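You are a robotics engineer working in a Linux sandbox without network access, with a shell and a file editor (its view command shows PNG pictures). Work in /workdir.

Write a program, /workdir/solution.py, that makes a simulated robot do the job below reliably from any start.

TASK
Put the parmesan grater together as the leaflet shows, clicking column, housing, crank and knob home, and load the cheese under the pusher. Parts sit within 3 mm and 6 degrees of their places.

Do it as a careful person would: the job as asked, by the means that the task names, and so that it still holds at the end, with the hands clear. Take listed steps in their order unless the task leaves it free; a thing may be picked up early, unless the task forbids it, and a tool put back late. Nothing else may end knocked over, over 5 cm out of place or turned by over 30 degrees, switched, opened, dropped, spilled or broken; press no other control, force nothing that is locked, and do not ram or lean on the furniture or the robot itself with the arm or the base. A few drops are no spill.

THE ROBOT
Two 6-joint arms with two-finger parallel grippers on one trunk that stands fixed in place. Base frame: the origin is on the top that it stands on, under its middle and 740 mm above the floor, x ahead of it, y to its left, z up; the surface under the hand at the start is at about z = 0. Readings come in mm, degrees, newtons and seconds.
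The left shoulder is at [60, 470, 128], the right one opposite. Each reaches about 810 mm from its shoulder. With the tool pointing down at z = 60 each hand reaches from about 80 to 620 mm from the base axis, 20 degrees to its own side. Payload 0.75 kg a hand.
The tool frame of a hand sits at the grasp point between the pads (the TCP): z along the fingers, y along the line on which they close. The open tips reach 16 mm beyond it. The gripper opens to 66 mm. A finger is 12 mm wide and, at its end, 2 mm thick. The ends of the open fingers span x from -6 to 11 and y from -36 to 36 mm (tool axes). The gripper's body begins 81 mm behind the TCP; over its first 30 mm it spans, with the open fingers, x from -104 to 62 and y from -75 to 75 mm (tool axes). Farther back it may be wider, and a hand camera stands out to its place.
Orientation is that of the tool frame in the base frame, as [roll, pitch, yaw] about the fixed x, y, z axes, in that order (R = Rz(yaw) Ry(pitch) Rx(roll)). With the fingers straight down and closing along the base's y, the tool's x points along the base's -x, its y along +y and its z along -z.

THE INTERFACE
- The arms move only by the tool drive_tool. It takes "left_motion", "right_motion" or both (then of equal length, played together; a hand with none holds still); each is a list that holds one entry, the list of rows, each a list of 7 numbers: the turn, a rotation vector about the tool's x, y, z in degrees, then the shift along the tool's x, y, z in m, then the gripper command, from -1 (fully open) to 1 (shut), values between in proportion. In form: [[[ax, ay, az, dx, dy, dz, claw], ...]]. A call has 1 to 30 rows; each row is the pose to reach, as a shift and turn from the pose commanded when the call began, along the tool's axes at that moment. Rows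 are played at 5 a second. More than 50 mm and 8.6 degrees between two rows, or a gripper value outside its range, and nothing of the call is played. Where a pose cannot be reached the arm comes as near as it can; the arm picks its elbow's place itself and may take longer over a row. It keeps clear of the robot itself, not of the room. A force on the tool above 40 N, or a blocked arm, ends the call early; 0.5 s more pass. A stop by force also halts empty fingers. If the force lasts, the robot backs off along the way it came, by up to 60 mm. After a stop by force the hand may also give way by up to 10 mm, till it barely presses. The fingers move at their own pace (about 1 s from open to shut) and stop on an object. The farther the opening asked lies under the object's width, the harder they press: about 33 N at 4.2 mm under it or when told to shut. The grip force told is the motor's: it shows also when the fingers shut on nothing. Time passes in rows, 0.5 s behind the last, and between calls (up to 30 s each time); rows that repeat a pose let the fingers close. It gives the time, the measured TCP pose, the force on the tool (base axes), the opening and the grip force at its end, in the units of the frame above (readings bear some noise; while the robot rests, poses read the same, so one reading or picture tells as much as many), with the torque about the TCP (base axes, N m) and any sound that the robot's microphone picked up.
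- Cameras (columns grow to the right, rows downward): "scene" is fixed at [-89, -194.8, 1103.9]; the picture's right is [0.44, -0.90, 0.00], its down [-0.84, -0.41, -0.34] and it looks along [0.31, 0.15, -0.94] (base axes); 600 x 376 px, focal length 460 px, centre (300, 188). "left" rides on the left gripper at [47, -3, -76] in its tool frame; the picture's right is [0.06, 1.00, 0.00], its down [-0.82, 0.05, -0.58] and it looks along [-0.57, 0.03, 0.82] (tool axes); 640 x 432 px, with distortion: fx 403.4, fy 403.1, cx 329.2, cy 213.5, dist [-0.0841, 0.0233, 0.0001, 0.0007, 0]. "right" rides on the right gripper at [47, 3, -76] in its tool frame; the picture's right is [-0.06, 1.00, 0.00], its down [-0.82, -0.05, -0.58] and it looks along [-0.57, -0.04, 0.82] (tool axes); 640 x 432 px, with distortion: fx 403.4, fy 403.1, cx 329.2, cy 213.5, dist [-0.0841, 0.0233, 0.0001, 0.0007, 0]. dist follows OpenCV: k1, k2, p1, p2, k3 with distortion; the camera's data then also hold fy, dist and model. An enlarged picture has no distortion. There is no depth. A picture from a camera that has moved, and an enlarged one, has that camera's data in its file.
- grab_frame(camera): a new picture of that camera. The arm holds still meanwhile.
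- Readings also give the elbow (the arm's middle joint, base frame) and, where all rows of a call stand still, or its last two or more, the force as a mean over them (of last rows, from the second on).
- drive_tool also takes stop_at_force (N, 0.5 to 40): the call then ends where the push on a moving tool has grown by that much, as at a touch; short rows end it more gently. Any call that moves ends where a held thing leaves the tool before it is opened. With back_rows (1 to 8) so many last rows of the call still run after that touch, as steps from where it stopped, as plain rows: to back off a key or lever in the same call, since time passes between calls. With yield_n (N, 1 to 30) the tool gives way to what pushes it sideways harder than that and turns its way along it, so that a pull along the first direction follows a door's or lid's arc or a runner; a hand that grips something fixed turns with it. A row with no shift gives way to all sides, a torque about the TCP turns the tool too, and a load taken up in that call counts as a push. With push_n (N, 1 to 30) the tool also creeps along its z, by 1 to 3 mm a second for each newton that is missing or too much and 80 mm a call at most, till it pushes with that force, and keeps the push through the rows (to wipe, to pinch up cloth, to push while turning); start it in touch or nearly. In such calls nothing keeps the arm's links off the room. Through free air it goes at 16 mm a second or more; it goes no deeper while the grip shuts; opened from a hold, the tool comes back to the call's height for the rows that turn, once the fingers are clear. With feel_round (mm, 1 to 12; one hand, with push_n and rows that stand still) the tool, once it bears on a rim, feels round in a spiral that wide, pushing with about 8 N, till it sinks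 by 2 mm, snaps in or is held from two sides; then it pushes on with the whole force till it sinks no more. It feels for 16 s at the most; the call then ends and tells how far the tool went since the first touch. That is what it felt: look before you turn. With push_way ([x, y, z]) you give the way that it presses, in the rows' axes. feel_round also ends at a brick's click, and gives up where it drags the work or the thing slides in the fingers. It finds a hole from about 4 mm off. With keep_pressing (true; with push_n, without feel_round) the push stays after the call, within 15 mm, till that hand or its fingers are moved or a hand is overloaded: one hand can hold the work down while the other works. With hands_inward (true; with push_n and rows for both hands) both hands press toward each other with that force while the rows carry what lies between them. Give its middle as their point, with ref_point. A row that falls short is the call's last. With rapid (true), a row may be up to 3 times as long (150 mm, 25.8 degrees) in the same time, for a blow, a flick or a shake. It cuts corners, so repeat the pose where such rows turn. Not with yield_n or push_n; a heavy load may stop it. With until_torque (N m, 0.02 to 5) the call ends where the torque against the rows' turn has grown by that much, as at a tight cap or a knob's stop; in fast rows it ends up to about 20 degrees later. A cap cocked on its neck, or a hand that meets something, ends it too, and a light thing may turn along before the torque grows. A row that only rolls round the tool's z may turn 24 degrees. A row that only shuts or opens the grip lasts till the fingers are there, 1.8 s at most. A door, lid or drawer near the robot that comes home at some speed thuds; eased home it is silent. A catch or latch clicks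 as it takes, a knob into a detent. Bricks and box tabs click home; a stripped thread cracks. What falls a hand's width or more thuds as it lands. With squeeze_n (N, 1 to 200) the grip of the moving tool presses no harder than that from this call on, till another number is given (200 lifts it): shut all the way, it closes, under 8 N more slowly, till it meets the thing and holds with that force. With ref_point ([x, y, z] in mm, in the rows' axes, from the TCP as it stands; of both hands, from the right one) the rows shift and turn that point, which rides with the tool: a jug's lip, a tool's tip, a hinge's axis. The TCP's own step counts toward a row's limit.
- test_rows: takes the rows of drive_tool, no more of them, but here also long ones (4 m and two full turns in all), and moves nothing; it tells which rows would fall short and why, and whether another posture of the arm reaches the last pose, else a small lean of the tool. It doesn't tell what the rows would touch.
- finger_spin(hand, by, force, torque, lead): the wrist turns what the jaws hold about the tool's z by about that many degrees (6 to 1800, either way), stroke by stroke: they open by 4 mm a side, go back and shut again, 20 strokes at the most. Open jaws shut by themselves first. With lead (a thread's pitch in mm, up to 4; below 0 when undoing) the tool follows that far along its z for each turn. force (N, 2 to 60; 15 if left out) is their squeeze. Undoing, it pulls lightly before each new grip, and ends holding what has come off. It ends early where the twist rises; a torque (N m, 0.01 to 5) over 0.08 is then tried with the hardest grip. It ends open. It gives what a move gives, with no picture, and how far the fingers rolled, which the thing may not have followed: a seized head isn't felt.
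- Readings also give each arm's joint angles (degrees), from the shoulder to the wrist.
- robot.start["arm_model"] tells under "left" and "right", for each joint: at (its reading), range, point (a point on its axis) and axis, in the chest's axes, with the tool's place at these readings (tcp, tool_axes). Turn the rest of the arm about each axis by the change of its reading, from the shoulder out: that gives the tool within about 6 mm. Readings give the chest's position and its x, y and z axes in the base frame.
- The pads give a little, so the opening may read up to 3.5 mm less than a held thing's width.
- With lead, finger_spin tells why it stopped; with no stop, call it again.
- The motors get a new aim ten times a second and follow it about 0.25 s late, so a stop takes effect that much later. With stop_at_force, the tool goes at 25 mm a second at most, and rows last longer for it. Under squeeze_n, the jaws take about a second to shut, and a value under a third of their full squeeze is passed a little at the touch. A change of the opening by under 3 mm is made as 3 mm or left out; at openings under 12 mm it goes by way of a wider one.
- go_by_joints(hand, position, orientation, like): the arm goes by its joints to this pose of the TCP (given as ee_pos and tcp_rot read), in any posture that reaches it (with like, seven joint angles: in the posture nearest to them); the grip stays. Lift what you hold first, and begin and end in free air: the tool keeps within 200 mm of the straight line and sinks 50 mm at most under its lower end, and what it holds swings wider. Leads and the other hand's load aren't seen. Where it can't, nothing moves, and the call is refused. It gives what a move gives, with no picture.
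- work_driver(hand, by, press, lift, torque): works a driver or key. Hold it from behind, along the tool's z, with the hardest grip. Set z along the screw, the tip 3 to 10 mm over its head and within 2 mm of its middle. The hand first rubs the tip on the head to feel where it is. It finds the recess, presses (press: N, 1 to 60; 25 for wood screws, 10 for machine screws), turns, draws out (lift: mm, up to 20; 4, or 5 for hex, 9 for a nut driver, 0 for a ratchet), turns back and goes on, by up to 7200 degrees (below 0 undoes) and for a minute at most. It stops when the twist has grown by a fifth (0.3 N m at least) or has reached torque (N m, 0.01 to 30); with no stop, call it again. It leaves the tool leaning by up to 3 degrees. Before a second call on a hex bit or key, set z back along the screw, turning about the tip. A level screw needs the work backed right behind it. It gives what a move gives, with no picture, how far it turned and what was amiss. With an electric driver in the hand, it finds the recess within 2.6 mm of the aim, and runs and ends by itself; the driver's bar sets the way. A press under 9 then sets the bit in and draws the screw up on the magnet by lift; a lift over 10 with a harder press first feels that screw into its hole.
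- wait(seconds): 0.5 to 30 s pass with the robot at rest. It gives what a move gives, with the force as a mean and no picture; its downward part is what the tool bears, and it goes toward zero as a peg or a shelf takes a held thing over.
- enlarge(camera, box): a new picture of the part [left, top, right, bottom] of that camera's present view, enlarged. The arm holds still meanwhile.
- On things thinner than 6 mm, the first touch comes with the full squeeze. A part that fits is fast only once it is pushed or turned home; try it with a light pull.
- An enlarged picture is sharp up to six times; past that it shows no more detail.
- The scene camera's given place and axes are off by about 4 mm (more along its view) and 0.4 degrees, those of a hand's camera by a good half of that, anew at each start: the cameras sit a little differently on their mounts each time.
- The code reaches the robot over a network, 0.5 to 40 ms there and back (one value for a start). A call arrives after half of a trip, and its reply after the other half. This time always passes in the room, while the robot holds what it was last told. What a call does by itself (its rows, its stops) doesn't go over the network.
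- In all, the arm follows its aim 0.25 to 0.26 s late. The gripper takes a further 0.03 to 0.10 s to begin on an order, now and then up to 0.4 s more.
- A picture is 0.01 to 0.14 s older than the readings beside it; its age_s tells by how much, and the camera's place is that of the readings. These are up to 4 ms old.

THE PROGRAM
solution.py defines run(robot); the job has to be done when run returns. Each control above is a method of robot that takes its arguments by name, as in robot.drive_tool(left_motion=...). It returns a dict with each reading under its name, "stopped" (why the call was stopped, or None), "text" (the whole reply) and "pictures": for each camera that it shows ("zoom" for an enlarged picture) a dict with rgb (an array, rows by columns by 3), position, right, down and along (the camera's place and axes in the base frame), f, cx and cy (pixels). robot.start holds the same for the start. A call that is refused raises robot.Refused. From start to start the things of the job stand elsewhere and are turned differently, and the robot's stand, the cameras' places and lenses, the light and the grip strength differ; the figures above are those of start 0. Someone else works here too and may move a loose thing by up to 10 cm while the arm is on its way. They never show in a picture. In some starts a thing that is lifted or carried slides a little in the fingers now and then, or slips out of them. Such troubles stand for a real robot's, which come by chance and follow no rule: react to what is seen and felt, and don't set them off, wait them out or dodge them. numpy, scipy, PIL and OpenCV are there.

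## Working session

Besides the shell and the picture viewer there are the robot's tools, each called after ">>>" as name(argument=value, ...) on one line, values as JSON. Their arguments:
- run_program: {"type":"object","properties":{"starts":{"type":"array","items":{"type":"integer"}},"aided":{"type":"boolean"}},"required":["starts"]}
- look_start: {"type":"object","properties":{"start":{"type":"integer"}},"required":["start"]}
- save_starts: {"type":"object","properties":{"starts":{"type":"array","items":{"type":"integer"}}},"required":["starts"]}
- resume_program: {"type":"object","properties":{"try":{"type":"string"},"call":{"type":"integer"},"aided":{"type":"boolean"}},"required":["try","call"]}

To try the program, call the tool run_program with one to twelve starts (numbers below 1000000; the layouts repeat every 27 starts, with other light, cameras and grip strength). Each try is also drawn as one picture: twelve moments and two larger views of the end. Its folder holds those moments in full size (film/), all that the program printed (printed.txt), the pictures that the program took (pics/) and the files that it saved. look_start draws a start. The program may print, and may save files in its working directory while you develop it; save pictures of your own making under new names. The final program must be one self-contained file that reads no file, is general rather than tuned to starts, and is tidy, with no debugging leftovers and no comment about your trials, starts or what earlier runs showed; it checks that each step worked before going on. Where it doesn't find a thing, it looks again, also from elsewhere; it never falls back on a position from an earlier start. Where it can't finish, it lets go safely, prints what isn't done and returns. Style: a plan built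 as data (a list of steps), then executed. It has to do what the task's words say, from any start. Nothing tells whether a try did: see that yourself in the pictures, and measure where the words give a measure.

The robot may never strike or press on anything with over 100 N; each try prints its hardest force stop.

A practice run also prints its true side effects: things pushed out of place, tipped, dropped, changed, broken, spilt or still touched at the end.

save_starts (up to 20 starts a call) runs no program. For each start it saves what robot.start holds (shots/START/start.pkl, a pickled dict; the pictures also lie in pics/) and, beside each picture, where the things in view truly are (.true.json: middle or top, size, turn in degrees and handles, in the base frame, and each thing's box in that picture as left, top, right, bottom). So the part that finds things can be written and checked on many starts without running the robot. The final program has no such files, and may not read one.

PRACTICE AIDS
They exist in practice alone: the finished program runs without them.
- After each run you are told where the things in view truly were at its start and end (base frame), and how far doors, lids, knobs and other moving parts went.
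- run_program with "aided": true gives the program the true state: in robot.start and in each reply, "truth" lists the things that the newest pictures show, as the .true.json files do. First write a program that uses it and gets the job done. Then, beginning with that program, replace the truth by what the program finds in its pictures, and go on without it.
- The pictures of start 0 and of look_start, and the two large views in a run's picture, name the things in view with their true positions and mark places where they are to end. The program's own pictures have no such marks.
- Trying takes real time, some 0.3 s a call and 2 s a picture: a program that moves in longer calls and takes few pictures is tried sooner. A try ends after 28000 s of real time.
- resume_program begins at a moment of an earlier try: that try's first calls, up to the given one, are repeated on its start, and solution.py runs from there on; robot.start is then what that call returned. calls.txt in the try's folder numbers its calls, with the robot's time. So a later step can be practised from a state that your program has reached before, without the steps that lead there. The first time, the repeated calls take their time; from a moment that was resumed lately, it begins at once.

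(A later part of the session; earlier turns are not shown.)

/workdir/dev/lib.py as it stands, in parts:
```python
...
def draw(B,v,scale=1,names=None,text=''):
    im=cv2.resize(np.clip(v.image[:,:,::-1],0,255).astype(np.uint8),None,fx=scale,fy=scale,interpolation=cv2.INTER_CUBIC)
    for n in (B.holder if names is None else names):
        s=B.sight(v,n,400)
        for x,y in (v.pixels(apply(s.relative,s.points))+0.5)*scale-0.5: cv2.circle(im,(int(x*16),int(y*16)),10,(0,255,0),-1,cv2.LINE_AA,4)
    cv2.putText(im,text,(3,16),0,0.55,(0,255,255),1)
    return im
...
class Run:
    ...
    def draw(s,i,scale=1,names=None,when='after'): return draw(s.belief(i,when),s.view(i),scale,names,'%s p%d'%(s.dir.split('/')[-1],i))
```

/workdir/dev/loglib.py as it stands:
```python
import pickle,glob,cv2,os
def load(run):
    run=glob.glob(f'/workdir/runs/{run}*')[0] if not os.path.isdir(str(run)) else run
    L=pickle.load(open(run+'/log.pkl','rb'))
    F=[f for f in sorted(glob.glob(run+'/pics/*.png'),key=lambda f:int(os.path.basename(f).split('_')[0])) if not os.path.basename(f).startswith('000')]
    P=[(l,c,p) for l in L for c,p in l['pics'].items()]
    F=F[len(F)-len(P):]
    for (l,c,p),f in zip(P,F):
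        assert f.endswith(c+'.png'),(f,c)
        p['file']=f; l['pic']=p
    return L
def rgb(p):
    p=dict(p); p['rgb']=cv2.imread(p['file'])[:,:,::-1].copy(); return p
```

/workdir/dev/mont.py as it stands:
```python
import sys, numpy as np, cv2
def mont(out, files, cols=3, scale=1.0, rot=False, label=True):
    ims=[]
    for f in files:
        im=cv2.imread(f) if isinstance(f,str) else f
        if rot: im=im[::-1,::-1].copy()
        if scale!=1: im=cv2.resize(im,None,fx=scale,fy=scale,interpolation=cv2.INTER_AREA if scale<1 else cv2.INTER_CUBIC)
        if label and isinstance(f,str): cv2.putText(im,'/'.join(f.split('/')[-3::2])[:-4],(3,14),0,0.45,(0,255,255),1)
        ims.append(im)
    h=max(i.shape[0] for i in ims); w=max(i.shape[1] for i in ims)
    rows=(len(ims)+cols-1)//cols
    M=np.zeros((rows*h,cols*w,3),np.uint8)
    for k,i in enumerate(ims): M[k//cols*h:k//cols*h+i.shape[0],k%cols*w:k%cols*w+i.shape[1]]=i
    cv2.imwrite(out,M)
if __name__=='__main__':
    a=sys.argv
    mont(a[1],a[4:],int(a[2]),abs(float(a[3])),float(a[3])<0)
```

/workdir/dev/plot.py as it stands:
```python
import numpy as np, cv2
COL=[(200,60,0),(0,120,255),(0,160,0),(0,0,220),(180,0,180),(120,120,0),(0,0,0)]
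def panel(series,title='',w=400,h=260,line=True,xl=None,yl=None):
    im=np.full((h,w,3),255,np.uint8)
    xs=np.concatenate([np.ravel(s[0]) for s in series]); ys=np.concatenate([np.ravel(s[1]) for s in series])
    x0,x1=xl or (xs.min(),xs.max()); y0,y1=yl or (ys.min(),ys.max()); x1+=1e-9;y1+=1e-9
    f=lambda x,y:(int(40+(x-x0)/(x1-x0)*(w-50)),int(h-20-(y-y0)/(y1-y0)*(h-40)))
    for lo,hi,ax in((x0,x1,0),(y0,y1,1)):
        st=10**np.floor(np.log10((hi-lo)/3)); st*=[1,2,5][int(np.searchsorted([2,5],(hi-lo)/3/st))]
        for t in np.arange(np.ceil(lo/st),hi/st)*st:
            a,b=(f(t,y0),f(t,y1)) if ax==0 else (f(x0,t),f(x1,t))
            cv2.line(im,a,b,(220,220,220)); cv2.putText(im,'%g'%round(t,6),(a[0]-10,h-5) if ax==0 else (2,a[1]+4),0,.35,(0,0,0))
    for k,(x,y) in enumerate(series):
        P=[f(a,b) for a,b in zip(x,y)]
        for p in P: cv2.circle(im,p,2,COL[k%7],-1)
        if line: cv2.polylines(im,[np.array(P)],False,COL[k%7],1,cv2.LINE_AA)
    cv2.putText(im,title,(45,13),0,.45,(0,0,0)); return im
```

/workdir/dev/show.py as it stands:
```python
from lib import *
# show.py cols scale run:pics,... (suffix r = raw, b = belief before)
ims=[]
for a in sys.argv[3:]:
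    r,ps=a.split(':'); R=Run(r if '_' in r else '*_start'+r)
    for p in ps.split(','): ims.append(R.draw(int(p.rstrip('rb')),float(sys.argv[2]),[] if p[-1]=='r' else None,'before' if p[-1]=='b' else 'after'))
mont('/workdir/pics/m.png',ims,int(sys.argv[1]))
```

>>> run_program(starts=[2,8], aided=true)

```text
start 2: the program crashed; ended at 189 s after 111 calls; force stops 0; side effects: gr column is still touched; picture: runs/012_start2/film.png
truly, at the start (base frame, mm): grater base middle [324.0, -12.0, 19.0], turned -90.0 degrees; cheese bowl middle [387.0, 224.0, 35.0], turned -92.0 degrees; grating drum middle [224.0, 252.0, 46.0], turned -74.0 degrees; grater hopper middle [447.0, -329.0, 28.0], turned -15.0 degrees; parmesan chunk middle [415.0, 305.0, 28.0], turned 65.0 degrees; cheese pusher middle [315.0, -306.0, 45.0], turned 174.0 degrees; grater column middle [136.0, -344.0, 41.0], turned 4.0 degrees; grater housing middle [371.0, -203.0, 71.0], turned -99.0 degrees; grater crank middle [217.0, -286.0, 26.0], turned -15.0 degrees; grater knob middle [437.0, -200.0, 29.0], turned -72.0 degrees; small parts board middle [316.0, 252.0, 13.0], turned -92.0 degrees; leaflet middle [600.0, -51.0, 133.0], turned -94.0 degrees; wide parts board middle [320.0, -283.0, 12.0], turned -87.0 degrees; roasting pan middle [550.0, 375.0, 12.0], turned -90.0 degrees
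truly, at the end (base frame, mm): grater base middle [324.0, -12.0, 19.0], turned -90.0 degrees; cheese bowl middle [325.0, 32.0, 41.0], turned -90.0 degrees; grating drum middle [224.0, 252.0, 46.0], turned -64.0 degrees; grater hopper middle [447.0, -329.0, 28.0], turned -15.0 degrees; parmesan chunk middle [415.0, 305.0, 28.0], turned 65.0 degrees; cheese pusher middle [315.0, -306.0, 45.0], turned 174.0 degrees; grater column middle [141.0, -342.0, 49.0], turned 5.0 degrees; grater housing middle [371.0, -203.0, 71.0], turned -99.0 degrees; grater crank middle [217.0, -286.0, 26.0], turned -15.0 degrees; grater knob middle [437.0, -200.0, 29.0], turned -72.0 degrees; wide parts board middle [320.0, -283.0, 12.0], turned -87.0 degrees; small parts board middle [316.0, 252.0, 13.0], turned -92.0 degrees; red napkin middle [298.0, -618.0, 20.0], its own corners [[263.0, -562.0, 1.0], [216.0, -631.0, 3.0], [271.0, -699.0, 16.0], [410.0, -534.0, 24.0]], 24% lying open; orange t-shirt middle [282.0, 536.0, 32.0], its own corners (two of the hem, then the upper outer ends) [[361.0, 540.0, 1.0], [289.0, 532.0, 1.0], [233.0, 634.0, 1.0], [337.0, 459.0, 1.0]], the middle of its top edge [198.0, 559.0, 5.0], 20% lying open; roasting pan middle [550.0, 375.0, 12.0], turned -90.0 degrees
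Traceback (most recent call last):
  File "solution.py", line 1811, in run
    try: _run(_Robot(robot))
         ~~~~^^^^^^^^^^^^^^^
  File "solution.py", line 1757, in run
    worker.take(step.part, hold, step.squeeze)
    ~~~~~~~~~~~^^^^^^^^^^^^^^^^^^^^^^^^^^^^^^^
  File "solution.py", line 1597, in take
    self.slide(hand, shift(40 * Z) @ self.where(hand), 10)
    ~~~~~~~~~~^^^^^^^^^^^^^^^^^^^^^^^^^^^^^^^^^^^^^^^^^^^^
  File "solution.py", line 1292, in slide
    self.follow(hand, [self.joints(hand, blend(start, goal, share))
    ~~~~~~~~~~~^^^^^^^^^^^^^^^^^^^^^^^^^^^^^^^^^^^^^^^^^^^^^^^^^^^^
  File "solution.py", line 1277, in follow
    return self.drive({hand: commands})
           ~~~~~~~~~~^^^^^^^^^^^^^^^^^^
  File "solution.py", line 1259, in drive
    raise Mishap(f"a move was stopped: {self.reading['stopped']}")
<run_path>.Mishap: a move was stopped: stopped in row 6 (right hand): the held thing left the tool; the commanded pose is now the measured one

start 8: the program crashed; ended at 405 s after 262 calls; force stops 0; side effects: gr drum is still touched; picture: runs/012_start8/film.png
truly, at the start (base frame, mm): grater base middle [347.0, -14.0, 19.0], turned -100.0 degrees; cheese bowl middle [357.0, 238.0, 35.0], turned -97.0 degrees; grating drum middle [197.0, 278.0, 46.0], turned -80.0 degrees; grater hopper middle [392.0, -307.0, 28.0], turned 81.0 degrees; parmesan chunk middle [266.0, 218.0, 28.0], turned 77.0 degrees; cheese pusher middle [313.0, -205.0, 45.0], turned 139.0 degrees; grater column middle [154.0, -369.0, 41.0], turned 121.0 degrees; grater housing middle [428.0, -198.0, 71.0], turned 60.0 degrees; grater crank middle [133.0, -265.0, 14.0], turned 123.0 degrees; grater knob middle [277.0, -335.0, 29.0], turned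 -176.0 degrees; red napkin middle [297.0, -618.0, 20.0], its own corners [[263.0, -562.0, 1.0], [216.0, -631.0, 3.0], [271.0, -699.0, 16.0], [409.0, -534.0, 24.0]], 24% lying open; wide parts board middle [320.0, -290.0, 12.0], turned -90.0 degrees; table caddy middle [547.0, -613.0, 13.0], turned -90.0 degrees; small parts board middle [289.0, 272.0, 13.0], turned -97.0 degrees; leaflet middle [599.0, -17.0, 133.0], turned -88.0 degrees
truly, at the end (base frame, mm): grater base middle [347.0, -14.0, 19.0], turned -100.0 degrees; cheese bowl middle [355.0, 30.0, 41.0], turned 3.0 degrees; grating drum middle [352.0, 10.0, 132.0], turned -29.0 degrees; grater hopper middle [392.0, -307.0, 28.0], turned 81.0 degrees; parmesan chunk middle [266.0, 218.0, 28.0], turned 77.0 degrees; grater column middle [340.0, -55.0, 59.0], turned 81.0 degrees; grater housing middle [340.0, -55.0, 143.0], turned 81.0 degrees; grater crank middle [133.0, -265.0, 14.0], turned 123.0 degrees; grater knob middle [277.0, -335.0, 29.0], turned -176.0 degrees; wide parts board middle [320.0, -290.0, 12.0], turned -90.0 degrees; leaflet middle [599.0, -17.0, 133.0], turned -88.0 degrees; small parts board middle [289.0, 271.0, 13.0], turned -97.0 degrees; roasting pan middle [550.0, 375.0, 12.0], turned -90.0 degrees
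Traceback (most recent call last):
  File "solution.py", line 1811, in run
    try: _run(_Robot(robot))
         ~~~~^^^^^^^^^^^^^^^
  File "solution.py", line 1756, in run
    LOG("hold", step.part, hold.cost, hold.tool[:3, 2])  # DEV
                                      ~~~~~~~~~^^^^^^^
TypeError: 'NoneType' object is not subscriptable
```

```bash
cd /workdir && grep -v "track.* base True" runs/012_start8/trace.txt | cut -c1-210 | sed -n 15,260p
```

```text
54 p23 117s hold bowl 1.43 [-0.08 -0.17 -0.98]
56 p24 123s track p24 left bowl True [0.84 0.43 0.99] [-2.24  0.8   0.15] play [ 0.03  0.01  0.04 -0.05  0.04 -0.01]
58 p24 126s settle left [-0.04 -0.7   0.58 -0.   -0.   -0.01] trim [ 0.    0.04  0.03  0.27  0.08 -0.13]
59 p25 126s track p25 left bowl True [0.84 0.37 0.99] [-2.1   0.73  0.04] play [ 0.02  0.    0.04 -0.08  0.07 -0.02]
60 p25 127s settle left [ 0.2  -0.02  0.53 -0.01  0.15  0.17] trim [ 0.    0.14  0.03  0.24  0.07 -0.18]
61 p26 127s track p26 left bowl True [0.93 0.3  0.99] [-2.05  0.82  0.23] play [ 0.03  0.02  0.05 -0.08  0.07 -0.02]
64 p27 131s track p27 left bowl True [0.96 0.24 0.98] [-1.99  0.39  0.26] play [ 0.01  0.01  0.04 -0.11  0.06 -0.02]
64 p27 131s fit bowl 0.26 opening 3.7 pad [-19.56  37.34  37.22] z [ 0.08 -0.15 -0.99] y [-0.5   0.85 -0.17]
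67 p28 142s track p28 left bowl True [0.83 0.24 0.97] [-2.52 -0.69  1.1 ] play [ 0.  0.  0. -0.  0. -0.]
68 p29 142s track p29 right bowl True [0.82 0.78 0.93] [-2.89 -0.45  0.79] play [ 0.1  -0.08 -0.06  0.01 -0.01 -0.21]
69 p29 143s settle left [ 0.21  0.28  0.1   0.1  -0.05 -0.02] trim [ 0.02  0.    0.04 -0.06 -0.11  0.02]
70 p30 143s track p30 left bowl True [0.84 0.24 0.97] [-0.03  0.05  0.19] play [-0.12  0.11 -0.01 -0.   -0.08 -0.01]
71 p31 143s track p31 right bowl True [0.81 0.9  0.92] [ 0.05 -0.62  0.45] play [ 0.05 -0.1  -0.1  -0.08 -0.17 -0.18]
80 p31 151s settle left [ 0.7  -0.14  0.97 -0.01 -0.11 -0.08] trim [ 0.02  0.    0.03 -0.04 -0.11  0.02]
81 p31 153s press bowl h 8.23 F 0.0 felt 1.22 [ 0.31 -0.13  0.   -0.11  0.01  0.01] [ 0.51 -0.22  1.22] 
82 p31 154s press bowl h 5.56 F 0.0 felt 1.61 [-0.2  -0.14  0.   -0.03  0.    0.02] [-0.14 -0.77  1.61] 
83 p31 155s press bowl h 3.07 F 0.0 felt 1.83 [ 0.25  0.28 -0.   -0.02 -0.01  0.12] [ 1.16 -1.73  1.83] 
84 p31 157s press bowl h 0.44 F 0.0 felt 2.26 [ 0.05  0.28  0.    0.02 -0.04  0.13] [-0.8   1.02  2.26] 
85 p31 158s press bowl h 0.34 F 0.0 felt 4.64 [-0.79 -0.23  0.   -0.11  0.11  0.12] [ 0.43 -1.29  4.64] 
86 p31 159s press bowl h 0.29 F 3.0 felt 8.61 [-1.15 -0.63  0.01 -0.26  0.28 -0.06] [ 0.08 -0.67  8.61] 
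91 p33 165s track p33 left bowl True [0.86 0.43 0.99] [-0.16 -0.37 -0.08] play [-0.08  0.09 -0.05  0.2  -0.13 -0.02]
92 p34 165s track p34 right bowl True [0.81 0.89 0.84] [-0.53 -0.57  0.56] play [ 0.04 -0.1  -0.08 -0.09 -0.17 -0.12]
93 p34 170s placed bowl [0.2  0.51 0.65] [ 0.14 -0.05  0.  ]
98 p36 183s find column 0.66 [35, 36] [ 164. -367.   44.] up [ 0.   -0.01  1.  ] [ 2.59 -3.3   2.08]
98 p36 183s hold column 1.13 [-0.22 -0.14 -0.96]
101 p37 192s track p37 right wide board False [0.06 0.22 0.95] [ 1.71 -2.65 -1.2 ] play [-0.   -0.01 -0.    0.02  0.01  0.01]
101 p37 192s track p37 right column True [0.87 1.   0.99] [ 2.59 -3.3   2.07] play [-0.   -0.    0.    0.05  0.03  0.01]
103 p37 194s settle right [-0.16  0.69 -0.38  0.2  -0.01  0.24] trim [0.32 0.04 0.   0.25 0.   0.31]
104 p38 194s track p38 right wide board False [0.1  0.2  0.91] [ 1.72 -2.65 -1.2 ] play [-0.   -0.    0.    0.04  0.02  0.01]
104 p38 194s track p38 right column True [0.82 1.   0.99] [ 2.54 -3.25  2.23] play [-0.01  0.    0.01  0.01  0.02  0.01]
107 p38 198s settle right [-0.31 -0.43 -0.97 -0.25 -0.29 -0.48] trim [ 0.27  0.04  0.   -0.08  0.    0.21]
108 p39 198s track p39 right wide board False [0.09 0.17 0.9 ] [ 1.71 -2.65 -1.2 ] play [-0.    0.    0.01  0.01  0.02  0.01]
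108 p39 198s track p39 right column True [0.83 1.   0.96] [ 2.57 -3.32  2.18] play [-0.    0.01  0.02  0.03  0.05  0.01]
111 p40 201s track p40 right column True [0.87 1.   0.96] [ 2.42 -3.15  2.59] play [-0.    0.01  0.01  0.04  0.03  0.01]
111 p40 201s fit column 0.41 opening 29.2 pad [ 0.57 -0.39 54.  ] z [ 0.   -0.27 -0.96] y [-1.  0. -0.]
115 p41 213s track p41 right column True [0.8  1.   0.97] [-0.   -0.94  0.67] play [-0.  0.  0.  0.  0.  0.]
116 p42 213s track p41 right bowl True [0.78 0.27 0.99] [-0.71 -0.5   0.47] play [-0.02 -0.05 -0.07 -0.03 -0.03  0.05]
116 p42 213s track p42 left column True [0.74 0.59 1.  ] [ 0.73 -0.97  1.52] play [ 0.   -0.04  0.01 -0.17 -0.01 -0.05]
116 p42 213s track p42 left bowl True [0.81 0.7  0.91] [-0.54 -0.63  0.55] play [ 0.01 -0.02  0.06  0.04  0.04  0.04]
117 p42 215s settle right [ 0.89  0.55 -2.17 -0.27 -0.18 -0.17] trim [-0.14  0.22  0.05  0.13  0.   -0.02]
118 p43 215s track p43 right column True [0.74 1.   0.98] [ 0.18 -0.55  0.68] play [-0.04 -0.02 -0.03  0.09 -0.05  0.2 ]
119 p44 215s track p43 right bowl True [0.83 0.26 0.99] [-0.77 -0.58  0.48] play [-0.04 -0.02 -0.06  0.07 -0.07  0.25]
119 p44 215s track p44 left column True [0.78 0.7  0.99] [ 0.51 -0.46  1.23] play [-0.01 -0.06  0.05  0.06  0.11  0.04]
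119 p44 215s track p44 left bowl True [0.82 0.7  0.92] [-0.71 -0.64  0.49] play [-0.01 -0.07  0.05  0.05  0.12  0.05]
124 p44 220s settle right [ 0.02 -0.01  0.67  0.16  0.07  0.26] trim [-0.04  0.12 -0.45 -0.12  0.    0.14]
125 p44 221s press column h 22.07 F 0.0 felt 1.36 [ 1.08 -2.28  0.02 -0.44 -0.24  0.26] [3.1  3.78 1.36] 
126 p44 222s press column h 20.96 F 0.0 felt 1.46 [ 0.65 -1.72  0.01 -0.34 -0.21  0.06] [0.31 0.21 1.46] 
127 p44 224s press column h 18.29 F 0.0 felt 0.95 [-0.74  0.24  0.    0.04  0.07  0.06] [1.79 2.16 0.95] 
128 p44 225s press column h 17.93 F 0.0 felt 1.9 [-0.02 -0.09  0.   -0.06 -0.1   0.11] [1.8  2.05 1.9 ] 
129 p44 226s press column h 14.28 F 3.0 felt 0.55 [-0.51  0.57  0.    0.23  0.08  0.07] [-2.99 -2.52  0.55] 
130 p44 228s press column h 10.72 F 3.0 felt 1.12 [-0.65  0.42  0.01  0.24  0.3  -0.08] [-1.05 -0.82  1.12] 
131 p44 229s press column h 8.24 F 3.0 felt 2.54 [ 0.21  0.1  -0.    0.22  0.19  0.03] [0.85 1.61 2.54] 
132 p44 230s press column h 3.18 F 3.0 felt 0.67 [-0.16  0.28  0.    0.31  0.38 -0.01] [-1.8  -1.71  0.67] 
133 p44 232s press column h 1.8 F 3.0 felt 6.73 [-0.    0.3   0.    0.24  0.31  0.01] [2.73 2.53 6.73] 
134 p44 233s press column h 1.81 F 3.0 felt 8.18 [ 0.06  0.29  0.    0.23  0.24 -0.05] [1.44 1.56 8.18] 
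135 p44 234s press column h 1.65 F 6.0 felt 12.84 [ 0.06  0.4   0.    0.19  0.   -0.08] [ 4.96  5.05 12.84] 
136 p44 236s press column h 1.76 F 9.0 felt 11.19 [ 0.16  0.31  0.    0.22 -0.08 -0.15] [-5.84 -7.6  11.2 ] 
137 p44 237s press column h 1.66 F 12.0 felt 16.01 [ 0.03  0.47  0.    0.3  -0.07 -0.15] [ 1.26  0.58 16.01] 
138 p44 237s TEXT heard: snap
138 p44 238s press column h 0.68 F 15.0 felt 18.15 [-0.01  0.65  0.    0.31 -0.16 -0.02] [-0.12 -0.62 18.15] 
139 p44 240s press column h 0.68 F 15.0 felt 17.79 [ 0.1   0.66  0.    0.3  -0.17 -0.02] [-4.28 -4.99 17.79] 
140 p44 241s press column h 0.66 F 18.0 felt 19.64 [ 0.17  0.91  0.01  0.39 -0.08 -0.14] [-5.61 -6.21 19.64] 
141 p44 242s press column h 0.66 F 21.0 felt 26.06 [ 0.19  0.9   0.01  0.39 -0.1  -0.16] [-0.1  -0.61 26.06] 
142 p44 244s press column h 0.66 F 24.0 felt 29.51 [ 0.19  0.9   0.01  0.39 -0.1  -0.16] [ 1.36  1.07 29.51] 
143 p44 245s press column h 0.66 F 27.0 felt 29.56 [ 0.19  0.9   0.01  0.39 -0.1  -0.16] [-3.43 -4.78 29.56] 
144 p44 246s press column h 0.67 F 30.0 felt 33.73 [ 0.24  0.91  0.01  0.4  -0.14 -0.14] [-0.1  -0.99 33.73] 
149 p46 252s track p46 right column True [0.65 1.   0.99] [-0.19  0.07  0.44] play [-0.02  0.02  0.   -0.02 -0.04  0.13]
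149 p46 252s track p46 right bowl True [0.81 0.27 0.99] [-0.73 -0.66  0.5 ] play [-0.03 -0.04 -0.04 -0.02 -0.01  0.16]
150 p47 252s track p47 left bowl True [0.79 0.84 0.89] [-0.73 -0.65  0.49] play [-0.   -0.04  0.06  0.04  0.14  0.04]
150 p47 252s track p47 left column True [0.83 0.76 1.  ] [ 0.03 -0.16  0.32] play [-0.   -0.04  0.05  0.07  0.13  0.05]
151 p47 255s placed bowl [0.32 0.48 0.64] [ 0.09  0.03 -0.  ]
151 p47 255s placed column [-0.94 -0.62  0.93] [-0.28  0.45  0.14]
156 p49 264s find housing 0.73 [48, 49] [ 437. -193.   71.] up [ 0. -0.  1.] [ 1.81 -0.7  -0.09]
156 p49 264s hold housing 0.86 [ 0.22 -0.13 -0.97]
159 p50 276s track p50 right housing True [0.74 1.   0.96] [ 2.   -0.98  0.63] play [-0.04 -0.01 -0.02  0.03 -0.03  0.01]
160 p50 278s settle right [-0.17  0.15  1.49 -0.21  0.13  0.28] trim [-0.    0.16  0.06 -0.19 -0.02  0.39]
161 p51 278s track p51 right housing True [0.88 1.   0.96] [ 2.2  -1.1   1.25] play [-0.06 -0.04 -0.03 -0.04 -0.   -0.01]
163 p51 280s settle right [ 0.2  -0.93 -1.19  0.45  0.05 -0.21] trim [-0.    0.14  0.14 -0.17 -0.01  0.34]
164 p52 280s track p52 right housing True [0.93 0.94 0.98] [ 2.73 -1.51  1.72] play [-0.06 -0.1  -0.05 -0.1   0.03 -0.05]
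167 p53 284s track p53 right housing True [0.89 0.9  0.9 ] [ 2.93 -2.31  1.56] play [-0.05 -0.09 -0.04 -0.09  0.04 -0.04]
167 p53 284s fit housing 0.15 opening 40.7 pad [-0.51 -0.51 99.7 ] z [ 0.02  0.26 -0.97] y [ 1.   -0.01  0.02]
170 p54 290s track p54 right housing True [0.87 0.9  0.86] [ 1.43 -2.28  0.58] play [-0.02 -0.03 -0.01 -0.03  0.01 -0.01]
171 p55 290s track p54 right bowl True [0.68 0.45 0.99] [-0.66 -0.74  0.53] play [ 0.   -0.01 -0.    0.07 -0.02 -0.03]
171 p55 290s track p55 left housing True [0.55 0.6  0.99] [ 0.9  -1.66  0.25] play [ 0.02  0.06 -0.02  0.2  -0.09  0.06]
171 p55 290s track p55 left column True [0.84 0.78 0.99] [ 0.2  -0.36  0.32] play [-0.    0.09  0.01  0.27  0.04  0.11]
171 p55 290s track p55 left bowl True [0.66 0.27 0.93] [-0.7  -0.69  0.52] play [0.01 0.11 0.01 0.3  0.02 0.12]
175 p55 294s settle right [-0.14  0.33 -0.3   0.03  0.15  0.03] trim [-0.   -0.67  0.03  0.06 -0.37  0.02]
176 p56 294s track p56 right housing True [0.87 0.9  0.85] [ 0.48 -1.1  -0.26] play [ 0.05  0.03  0.03  0.02 -0.06  0.12]
177 p57 294s track p56 right bowl True [0.7  0.43 0.99] [-0.7  -0.68  0.51] play [ 0.05  0.03  0.03  0.   -0.07  0.13]
177 p57 294s track p57 left housing True [0.55 0.7  0.99] [ 0.53 -1.02 -0.29] play [ 0.02  0.15  0.01  0.33 -0.03  0.1 ]
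177 p57 294s track p57 left column True [0.84 0.78 0.99] [ 0.2  -0.38  0.34] play [ 0.02  0.15  0.01  0.33 -0.03  0.1 ]
177 p57 294s track p57 left bowl True [0.64 0.29 0.89] [-0.71 -0.67  0.52] play [ 0.01  0.16  0.02  0.36 -0.04  0.1 ]
186 p57 303s settle right [-0.36 -0.1   1.19 -0.05 -0.08 -0.1 ] trim [-0.   -0.53 -0.13  0.06  0.47  0.01]
187 p57 304s press housing h 20.69 F 0.0 felt 2.13 [-0.93  0.16 -0.    0.02 -0.02  0.04] [5.15 8.38 2.16] 
188 p57 305s press housing h 16.78 F 3.0 felt -0.03 [-3.49  1.2   0.03  0.18  0.49  0.26] [ 2.95  4.58 -0.01] 
189 p57 307s press housing h 13.37 F 3.0 felt 2.75 [-0.77 -0.14  0.   -0.03  0.07 -0.03] [5.12 9.61 2.79] 
190 p57 308s press housing h 8.65 F 3.0 felt 3.04 [-1.24 -0.01  0.   -0.01  0.17  0.02] [ 6.21 10.37  3.08] 
191 p57 309s press housing h 3.34 F 3.0 felt 2.85 [-1.38 -0.04  0.01  0.02  0.21 -0.04] [ 6.79 11.62  2.9 ] 
192 p57 311s press housing h 1.69 F 3.0 felt 6.27 [-0.74 -0.37  0.   -0.08 -0.03 -0.  ] [ 6.24 10.46  6.31] 
193 p57 312s press housing h 1.64 F 3.0 felt 7.51 [-0.66 -0.47 -0.   -0.18 -0.19 -0.03] [5.83 9.85 7.55] 
194 p57 313s press housing h 1.64 F 6.0 felt 8.09 [-0.66 -0.47 -0.   -0.18 -0.19 -0.03] [3.98 6.87 8.12] 
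195 p57 315s press housing h 1.74 F 9.0 felt 6.37 [-0.65 -0.47 -0.   -0.18 -0.19 -0.03] [1.29 1.07 6.37] 
196 p57 316s press housing h 1.75 F 12.0 felt 7.98 [-0.73 -0.4  -0.   -0.19 -0.22 -0.04] [-1.24 -2.71  7.97] 
197 p57 317s press housing h 1.65 F 15.0 felt 11.04 [-0.74 -0.39 -0.   -0.19 -0.21 -0.04] [-0.58 -1.41 11.03] 
198 p57 319s press housing h 1.65 F 18.0 felt 13.43 [-0.76 -0.29 -0.   -0.18 -0.21 -0.04] [-1.09 -1.76 13.42] 
199 p57 320s press housing h 1.55 F 21.0 felt 16.08 [-0.93 -0.33 -0.   -0.19 -0.23 -0.04] [ 0.01 -1.12 16.07] 
200 p57 321s press housing h 1.45 F 24.0 felt 17.5 [-0.83 -0.32 -0.   -0.19 -0.23 -0.05] [-1.2  -2.82 17.49] 
201 p57 321s TEXT heard: snap
201 p57 323s press housing h 0.35 F 27.0 felt 18.71 [-0.67 -0.77 -0.   -0.17 -0.23 -0.04] [-0.91 -2.94 18.69] 
202 p57 324s press housing h 0.27 F 27.0 felt 20.26 [-0.59 -0.74 -0.   -0.16 -0.27 -0.05] [-1.48 -2.66 20.25] 
203 p57 325s press housing h 0.19 F 30.0 felt 25.4 [ 0.03 -0.8   0.   -0.17 -0.38 -0.08] [-0.14 -1.48 25.39] 
208 p59 331s track p59 right housing True [0.74 1.   0.92] [ 0.81 -1.08  0.52] play [ 0.02  0.03  0.04 -0.02 -0.03  0.07]
208 p59 331s track p59 right bowl True [0.71 0.54 1.  ] [-0.71 -0.67  0.51] play [ 0.03  0.01  0.02  0.03 -0.06  0.06]
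209 p60 331s track p60 left housing True [0.64 1.   0.99] [ 0.62 -0.7   0.68] play [ 0.01  0.14  0.03  0.35 -0.05  0.07]
209 p60 331s track p60 left column True [0.85 0.25 0.99] [ 0.2  -0.4   0.36] play [ 0.01  0.14  0.03  0.34 -0.04  0.07]
210 p60 334s placed bowl [0.25 0.41 0.63] [ 0.06  0.05 -0.  ]
210 p60 334s placed column [-0.68 -0.43  0.94] [-0.3   0.35  0.36]
210 p60 334s placed housing [-0.22  0.13  1.16] [-0.11  0.04  0.32]
215 p62 348s find drum 0.62 [61, 62] [202. 282.  47.] up [ 0.06  1.   -0.01] [-2.82 -0.98  0.65]
215 p62 348s hold drum 2.63 [-0.11 -0.5  -0.86]
217 p63 355s track p63 left drum True [0.91 1.   1.  ] [-3.13 -0.04  0.6 ] play [ 0.03  0.07  0.1   0.16  0.   -0.11]
218 p63 356s settle left [-0.05 -0.94  0.11 -0.15 -0.25 -0.13] trim [ 0.    0.    0.29  0.27 -0.02  0.  ]
219 p64 356s track p64 left drum True [0.9 1.  1. ] [-3.13  0.35  0.54] play [ 0.02  0.04  0.08  0.16  0.03 -0.13]
223 p64 360s settle left [-0.31 -0.83  0.33  0.63 -0.07  0.43] trim [ 0.    0.   -0.1   0.29  0.14 -0.21]
224 p65 360s track p65 left drum True [0.93 1.   0.99] [-2.87  0.46  0.83] play [ 0.02  0.02  0.03  0.05  0.   -0.13]
227 p66 364s track p66 left drum True [0.91 1.   0.99] [-1.73 -0.86  1.44] play [ 0.02  0.01  0.02  0.05 -0.01 -0.09]
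227 p66 364s fit drum 0.87 opening 52.2 pad [ 0.49  0.18 95.68] z [ 0.01 -0.87 -0.5 ] y [-1.   -0.02  0.01]
230 p67 370s track p67 left drum True [0.87 1.   0.99] [0.48 0.82 1.21] play [ 0.    0.    0.    0.01 -0.   -0.01]
231 p68 370s track p67 left housing False [0.38 0.57 0.97] [ 0.6  -0.67  0.57] play [ 0.    0.    0.    0.01 -0.   -0.01]
231 p68 370s track p67 left bowl True [0.85 0.37 0.79] [-0.74 -0.64  0.51] play [ 0.02  0.13  0.04  0.13 -0.23 -0.01]
231 p68 370s track p68 right drum True [0.64 0.92 0.91] [ 0.98 -0.06  0.13] play [-0.02  0.12  0.01 -0.   -0.28  0.06]
231 p68 370s track p68 right housing True [0.87 0.9  0.98] [ 0.65 -0.77  0.71] play [-0.04  0.1   0.01  0.14 -0.26  0.22]
231 p68 370s track p68 right bowl True [0.69 0.66 0.83] [-0.74 -0.66  0.53] play [-0.08  0.13 -0.01  0.25 -0.21  0.24]
231 p68 370s track p68 right column True [0.75 0.24 0.99] [ 0.26 -0.67  0.36] play [-0.08  0.11 -0.02  0.2  -0.16  0.17]
234 p68 373s settle left [ 0.92 -0.62  0.63 -0.19 -0.4  -0.08] trim [ 0.    0.   -0.11  0.5  -0.11 -0.32]
235 p69 373s track p69 left drum True [0.86 1.   0.99] [ 0.05  0.24 -0.18] play [ 0.08  0.11  0.13  0.13 -0.38  0.03]
236 p70 373s track p69 left housing True [0.64 0.52 0.97] [ 0.56 -0.83  0.44] play [ 0.1   0.07  0.09  0.1  -0.45 -0.02]
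236 p70 373s track p69 left bowl True [0.77 0.37 0.97] [-0.72 -0.73  0.52] play [ 0.09  0.09  0.12  0.19 -0.43  0.03]
236 p70 373s track p70 right drum True [0.68 0.84 0.93] [-0.02 -0.13  0.09] play [-0.08  0.12 -0.01  0.19 -0.19  0.18]
236 p70 373s track p70 right housing True [0.84 0.9  0.99] [ 0.58 -0.83  0.34] play [-0.08  0.12 -0.02  0.2  -0.19  0.18]
236 p70 373s track p70 right bowl True [0.76 0.63 0.83] [-0.69 -0.76  0.53] play [-0.09  0.12 -0.02  0.21 -0.18  0.16]
236 p70 373s track p70 right column True [0.76 0.24 0.99] [ 0.27 -0.72  0.37] play [-0.09  0.12 -0.02  0.19 -0.16  0.11]
244 p70 381s settle left [ 0.29  0.32  1.77 -0.03  0.24 -0.28] trim [ 0.    0.   -0.1   0.29 -0.11 -0.2 ]
245 p70 382s press drum h 84.25 F 0.0 felt 5.95 [ 2.01  0.97  0.   -0.02 -0.1   0.04] [-6.79  7.08 -1.78] 
246 p70 384s press drum h 81.43 F 0.0 felt 5.74 [ 0.24  0.23 -0.   -0.26  0.29 -0.05] [-6.9   6.89 -2.21] 
247 p70 385s press drum h 77.63 F 0.0 felt 6.37 [ 0.53 -0.37 -0.   -0.07  0.39  0.14] [-6.79  7.51 -1.46] 
248 p70 386s press drum h 74.21 F 0.0 felt 6.61 [ 0.19 -0.17 -0.   -0.29  0.46  0.05] [-6.8   7.75 -2.24] 
249 p70 388s press drum h 69.6 F 0.0 felt 6.23 [-0.61  0.08  0.   -0.06  0.43  0.16] [-6.94  7.39 -2.54] 
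250 p70 389s press drum h 66.23 F 0.0 felt 6.43 [-0.69  0.16  0.   -0.16  0.4   0.13] [-6.71  7.55 -2.61] 
251 p70 390s press drum h 63.77 F 0.0 felt 6.75 [ 0.07 -0.32  0.   -0.22  0.42  0.07] [-6.48  7.84 -2.29] 
252 p70 392s press drum h 63.32 F 0.0 felt 10.5 [ 0.24 -0.77  0.   -0.07  0.19  0.12] [-8.79 12.   -1.13] 
253 p70 393s press drum h 63.14 F 3.0 felt 12.66 [ 0.19 -0.91  0.   -0.14  0.1   0.13] [-8.8  14.19 -1.1 ] 
256 p72 394s track p72 left drum True [0.87 1.   0.99] [0.01 1.09 1.27] play [ 0.07  0.05  0.11  0.17 -0.42  0.03]
256 p72 394s track p72 left housing True [0.69 0.47 0.97] [ 0.56 -0.83  0.35] play [ 0.07  0.06  0.11  0.06 -0.46  0.01]
256 p72 394s track p72 left bowl True [0.7  0.26 0.99] [-0.69 -0.77  0.53] play [ 0.07  0.07  0.11  0.08 -0.46  0.03]
257 p73 394s track p73 right housing True [0.82 0.97 0.99] [ 0.58 -0.82  0.33] play [-0.09  0.12 -0.01  0.17 -0.14  0.12]
257 p73 394s track p73 right bowl True [0.72 0.67 0.82] [-0.69 -0.76  0.53] play [-0.08  0.11 -0.01  0.17 -0.13  0.1 ]
257 p73 394s track p73 right drum True [0.76 0.45 0.99] [0.28 0.72 0.63] play [-0.07  0.11 -0.    0.17 -0.14  0.1 ]
257 p73 394s track p73 right column True [0.71 0.25 0.99] [ 0.27 -0.74  0.38] play [-0.07  0.1  -0.    0.14 -0.12  0.08]
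258 p73 397s placed bowl [0.35 0.48 0.66] [ 0.11  0.07 -0.  ]
258 p73 397s placed column [-0.13 -0.18  0.96] [-0.14  0.04  0.34]
258 p73 397s placed housing [-0.04  0.11  0.84] [-0.14  0.    0.2 ]
258 p73 397s placed drum [ 0.    0.85 63.41] [ 0.56  0.29 -0.  ]
262 p75 405s find crank 0.64 [74, 75] [ 142. -263.   15.] up [-0.01  0.02  1.  ] [ 1.6  -4.09 -0.06]
262 p75 405s cpu 66.4
```

View /workdir/runs/012_start8/film.png

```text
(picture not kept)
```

```bash
cd /workdir && rm -f pics/m.png && python dev/show.py 2 1.1 012_start8:72,73,72r,73r && grep -v "track.* base True" runs/012_start2/trace.txt | cut -c1-210 | tail -14
```

```text
83 p31 144s press bowl h -0.08 F 0.0 felt 5.01 [-0.11 -0.31  0.   -0.24  0.07 -0.  ] [-1.11  2.22  5.01] 
84 p31 145s press bowl h -0.18 F 3.0 felt 8.45 [-0.17 -0.22  0.   -0.24  0.15 -0.01] [-0.53  0.49  8.45] 
89 p33 149s track p33 left bowl True [0.79 0.55 0.99] [-0.54 -0.19 -0.35] play [-0.03 -0.   -0.    0.3   0.05 -0.18]
90 p34 149s track p34 right bowl True [0.83 0.9  0.81] [-0.74  0.32  0.07] play [ 0.04  0.07 -0.01  0.25 -0.14 -0.3 ]
91 p34 155s placed bowl [0.01 0.67 0.1 ] [-0.05 -0.   -0.  ]
96 p36 166s find column 0.74 [35, 36] [ 137. -345.   42.] up [-0.01 -0.    1.  ] [-2.32 -0.9   0.69]
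96 p36 166s hold column 1.35 [-0.5  -0.03 -0.86]
99 p37 177s track p37 right column True [0.9  0.81 0.99] [-2.13 -0.91  0.45] play [ 0.    0.    0.07 -0.02  0.19  0.02]
100 p37 178s settle right [-0.81  0.53 -0.3   0.12 -0.14 -0.19] trim [ 0.    0.    0.06  0.08  0.03 -0.28]
101 p38 178s track p38 right column True [0.92 0.84 0.99] [-2.1  -0.71  0.32] play [-0.    0.    0.07 -0.05  0.19  0.02]
108 p38 185s settle right [-0.31  0.96  1.26  0.1   0.18 -0.17] trim [ 0.   -0.96  2.96  0.1  -2.44 -2.  ]
109 p39 185s track p39 right column True [0.93 0.86 0.96] [-1.98 -0.89  0.48] play [ 0.    0.01  0.06 -0.    0.16  0.02]
111 p39 187s TEXT stopped in row 6 (right hand): the held thing left the tool; the commanded pose is now the measured one
111 p39 189s cpu 64.68
```

View /workdir/pics/m.png

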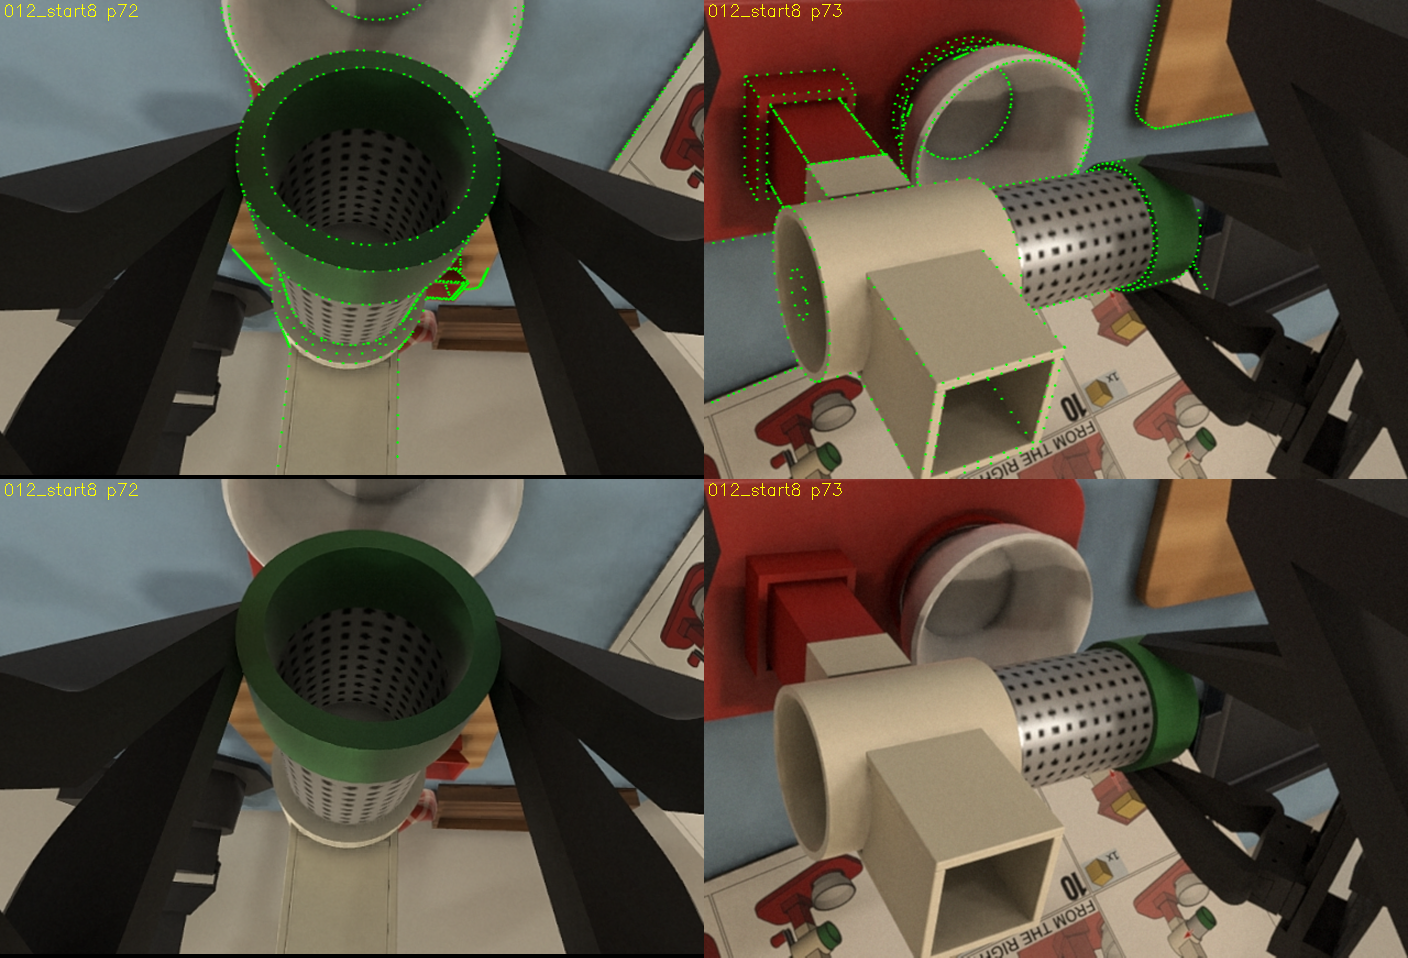

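```bash
cd /workdir && rm -f pics/m.png && python dev/show.py 3 0.8 012_start8:48r,49r,55r,60r,67r,68r
```

```text
(no output)
```

View /workdir/pics/m.png

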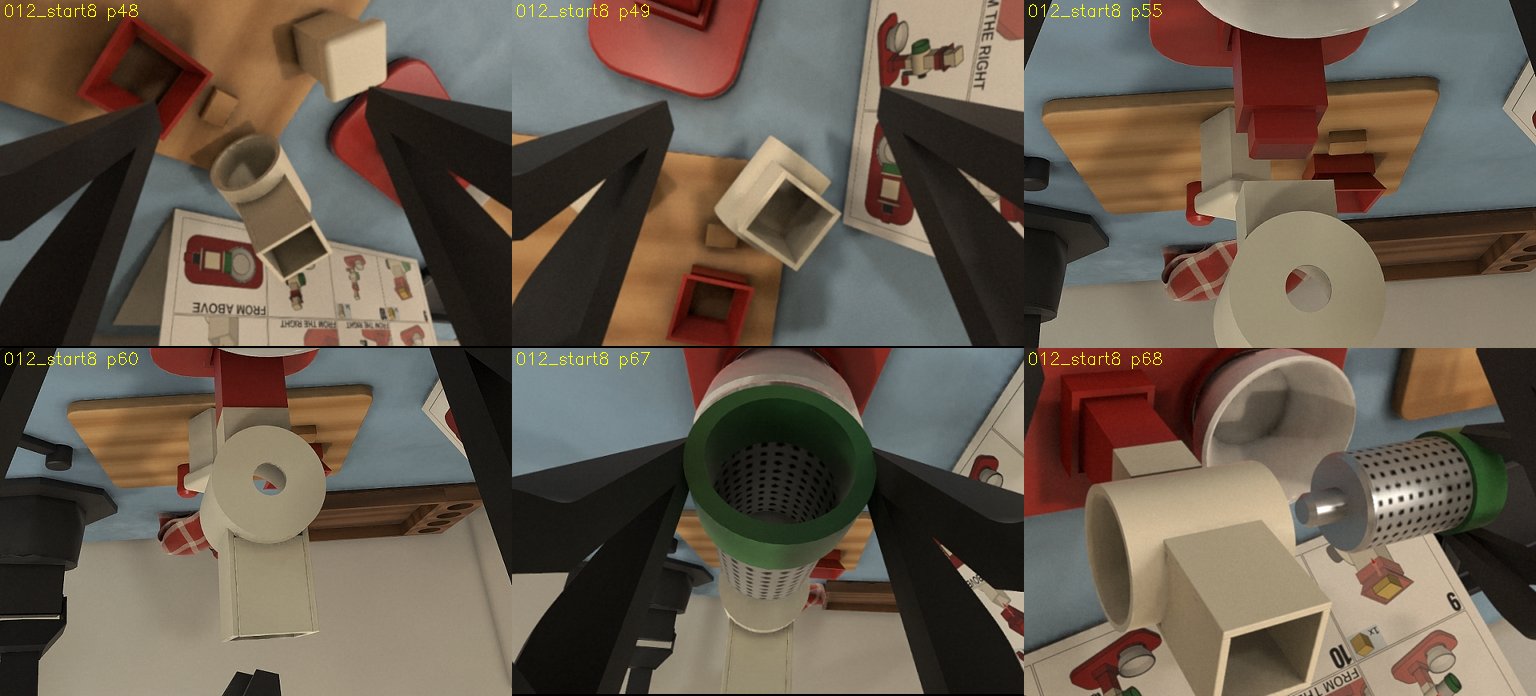

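```bash
cd /workdir && cat > dev/calls.py <<'E'
from lib import *
R=Run(sys.argv[1]); a,b=int(sys.argv[2]),int(sys.argv[3]); h=sys.argv[4]
for l in R.log:
    if a<=l['n']<=b and 'time' in l['r']:
        r=l['r']; m=l['kw'].get(h+'_motion')
        print(l['n'],l['stack'].split('>',1)[-1][-28:],'%.1f'%r['time'],np.delete(r[h+'_joint angles'],2),np.array(r[h+'_ee_pos']),'op',r[h+'_opening'],r[h+'_gripper_force'],'F',np.array(r.get(h+'_mean force',r[h+'_ft_force'])),(len(m[0]),(np.array(m[0][-1])*[1,1,1,1e3,1e3,1e3,1]).round(1)) if m else '')
E
python dev/calls.py 012_start2 98 111 right; python dev/calls.py 012_start8 108 112 right; rm -f pics/m.png; python - <<'E'
import sys; sys.path.insert(0,'dev')
from lib import *
R=Run('012_start2'); fs=sorted(glob.glob(R.dir+'/film/*')); print(fs[-4:])
mont('/workdir/pics/m.png',[R.draw(39),cv2.imread(fs[-1]),cv2.imread(fs[-2]),cv2.imread(fs[-3])],2)
E
```

```text
98 travel>follow>drive 176.6 [  33.9  -13.4  135.7   14.3   84.8 -156.3] [ 160.1 -343.4  100.8] op 54.1 0.2 F [-0.6  1.1  3. ] (10, array([  1.4,   0.9, -18.3,  21.7,  -2.2,  32.8,  -0.6]))
100 slide>follow>drive 178.1 [  35.3  -12.6  139.7   15.1   79.5 -156.4] [ 149.8 -343.3   79.8] op 54.1 0.0 F [ 2.5 -0.5  3.6] (4, array([ 0.1,  0.3, -0.3,  0.6, -1.4, 23.1, -0.6]))
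102 slide>follow>drive 179.4 [  36.8  -11.4  142.7   16.2   75.2 -156.6] [ 139.7 -343.    63. ] op 54.1 0.1 F [ 1.9 -0.6  3.4] (4, array([-0.1, -0.1, -0.3, -0.4, -0.3, 22.6, -0.6]))
103 settle>drive 180.4 [  36.8  -11.4  142.8   16.2   75.2 -156.6] [ 139.5 -343.    62.9] op 54.1 0.1 F [ 2.1 -1.7  3.2] (2, array([ 0.3,  0.6, -0.3, -0.7,  0.5,  0.4, -0.6]))
104 settle>drive 181.3 [  36.8  -11.4  142.8   16.2   75.2 -156.6] [ 139.4 -343.1   62.8] op 54.1 0.0 F [ 0.5 -0.8  3.2] (2, array([ 0. ,  0.1, -0.2, -0.5,  0.9,  1.7, -0.6]))
105 settle>drive 182.2 [  36.8  -11.4  142.8   16.2   75.2 -156.6] [ 139.3 -343.1   62.8] op 54.1 0.0 F [ 1.4 -1.3  2.4] (2, array([ 0. ,  0.1, -0.2, -0.5,  0.8,  1.6, -0.6]))
106 settle>drive 183.1 [  36.8  -11.4  142.8   16.2   75.2 -156.6] [ 139.2 -343.2   62.7] op 54.1 0.1 F [ 0.8 -0.8  3.4] (2, array([ 0. ,  0.1, -0.2, -0.4,  0.8,  1.6, -0.6]))
107 settle>drive 184.0 [  36.9  -11.4  142.8   16.2   75.2 -156.6] [ 139.2 -343.1   62.3] op 54.1 0.1 F [ 1.2 -0.8  2.2] (2, array([ 0. ,  0.2, -0.2, -0.3,  0.8,  1.4, -0.6]))
108 settle>drive 184.9 [  36.9  -11.4  142.9   16.2   75.2 -156.6] [ 139.1 -343.2   62.3] op 54.1 0.0 F [1.3 0.3 2.7] (2, array([ 0.2,  0.2,  0. , -0.1,  1.2,  1. , -0.6]))
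110 set_jaws>drive 186.7 [  36.9  -11.4  142.9   16.3   75.2 -157. ] [ 138.5 -343.4   62.3] op 37.2 30.8 F [0.93 0.1  2.16] (3, array([0., 0., 0., 0., 0., 0., 1.]))
111 slide>follow>drive 189.1 [  37.   -15.8  138.    15.8   85.1 -154. ] [ 140.7 -341.6  101.9] op 27.0 31.4 F [-0.1 -0.2  0.1] (6, array([  0.1,   0.1,   0.2, -16.7,  -4.6, -39.7,   1. ]))
109 set_jaws>drive 199.2 [ 41.2 -18.8 145.2   1.4  72.2   8.6] [ 160.7 -375.8   64.3] op 29.2 32.4 F [ 0.   -0.8   5.15] (3, array([0., 0., 0., 0., 0., 0., 1.]))
110 slide>follow>drive 200.9 [ 41.1 -24.1 140.8   1.2  82.1   9. ] [ 159.6 -377.8  102.5] op 29.2 32.0 F [-0.2 -1.5 -4.9] (6, array([ -0.1,  -1. ,   0.4,  11.1,  -0.7, -42.1,   1. ]))
112 travel>follow>drive 208.5 [ 43.7  28.7  55.8  10.5 105.5  81.4] [ 368.3 -127.1  198.3] op 29.2 32.3 F [-9.7 -9.6 -5.7] (30, array([ -12.7,   -0.3,   65.2, -263.1,  100.6, -189.3,    1. ]))
['/workdir/runs/012_start2/film/08_135s.png', '/workdir/runs/012_start2/film/09_155s.png', '/workdir/runs/012_start2/film/10_177s.png', '/workdir/runs/012_start2/film/11_189s.png']
```

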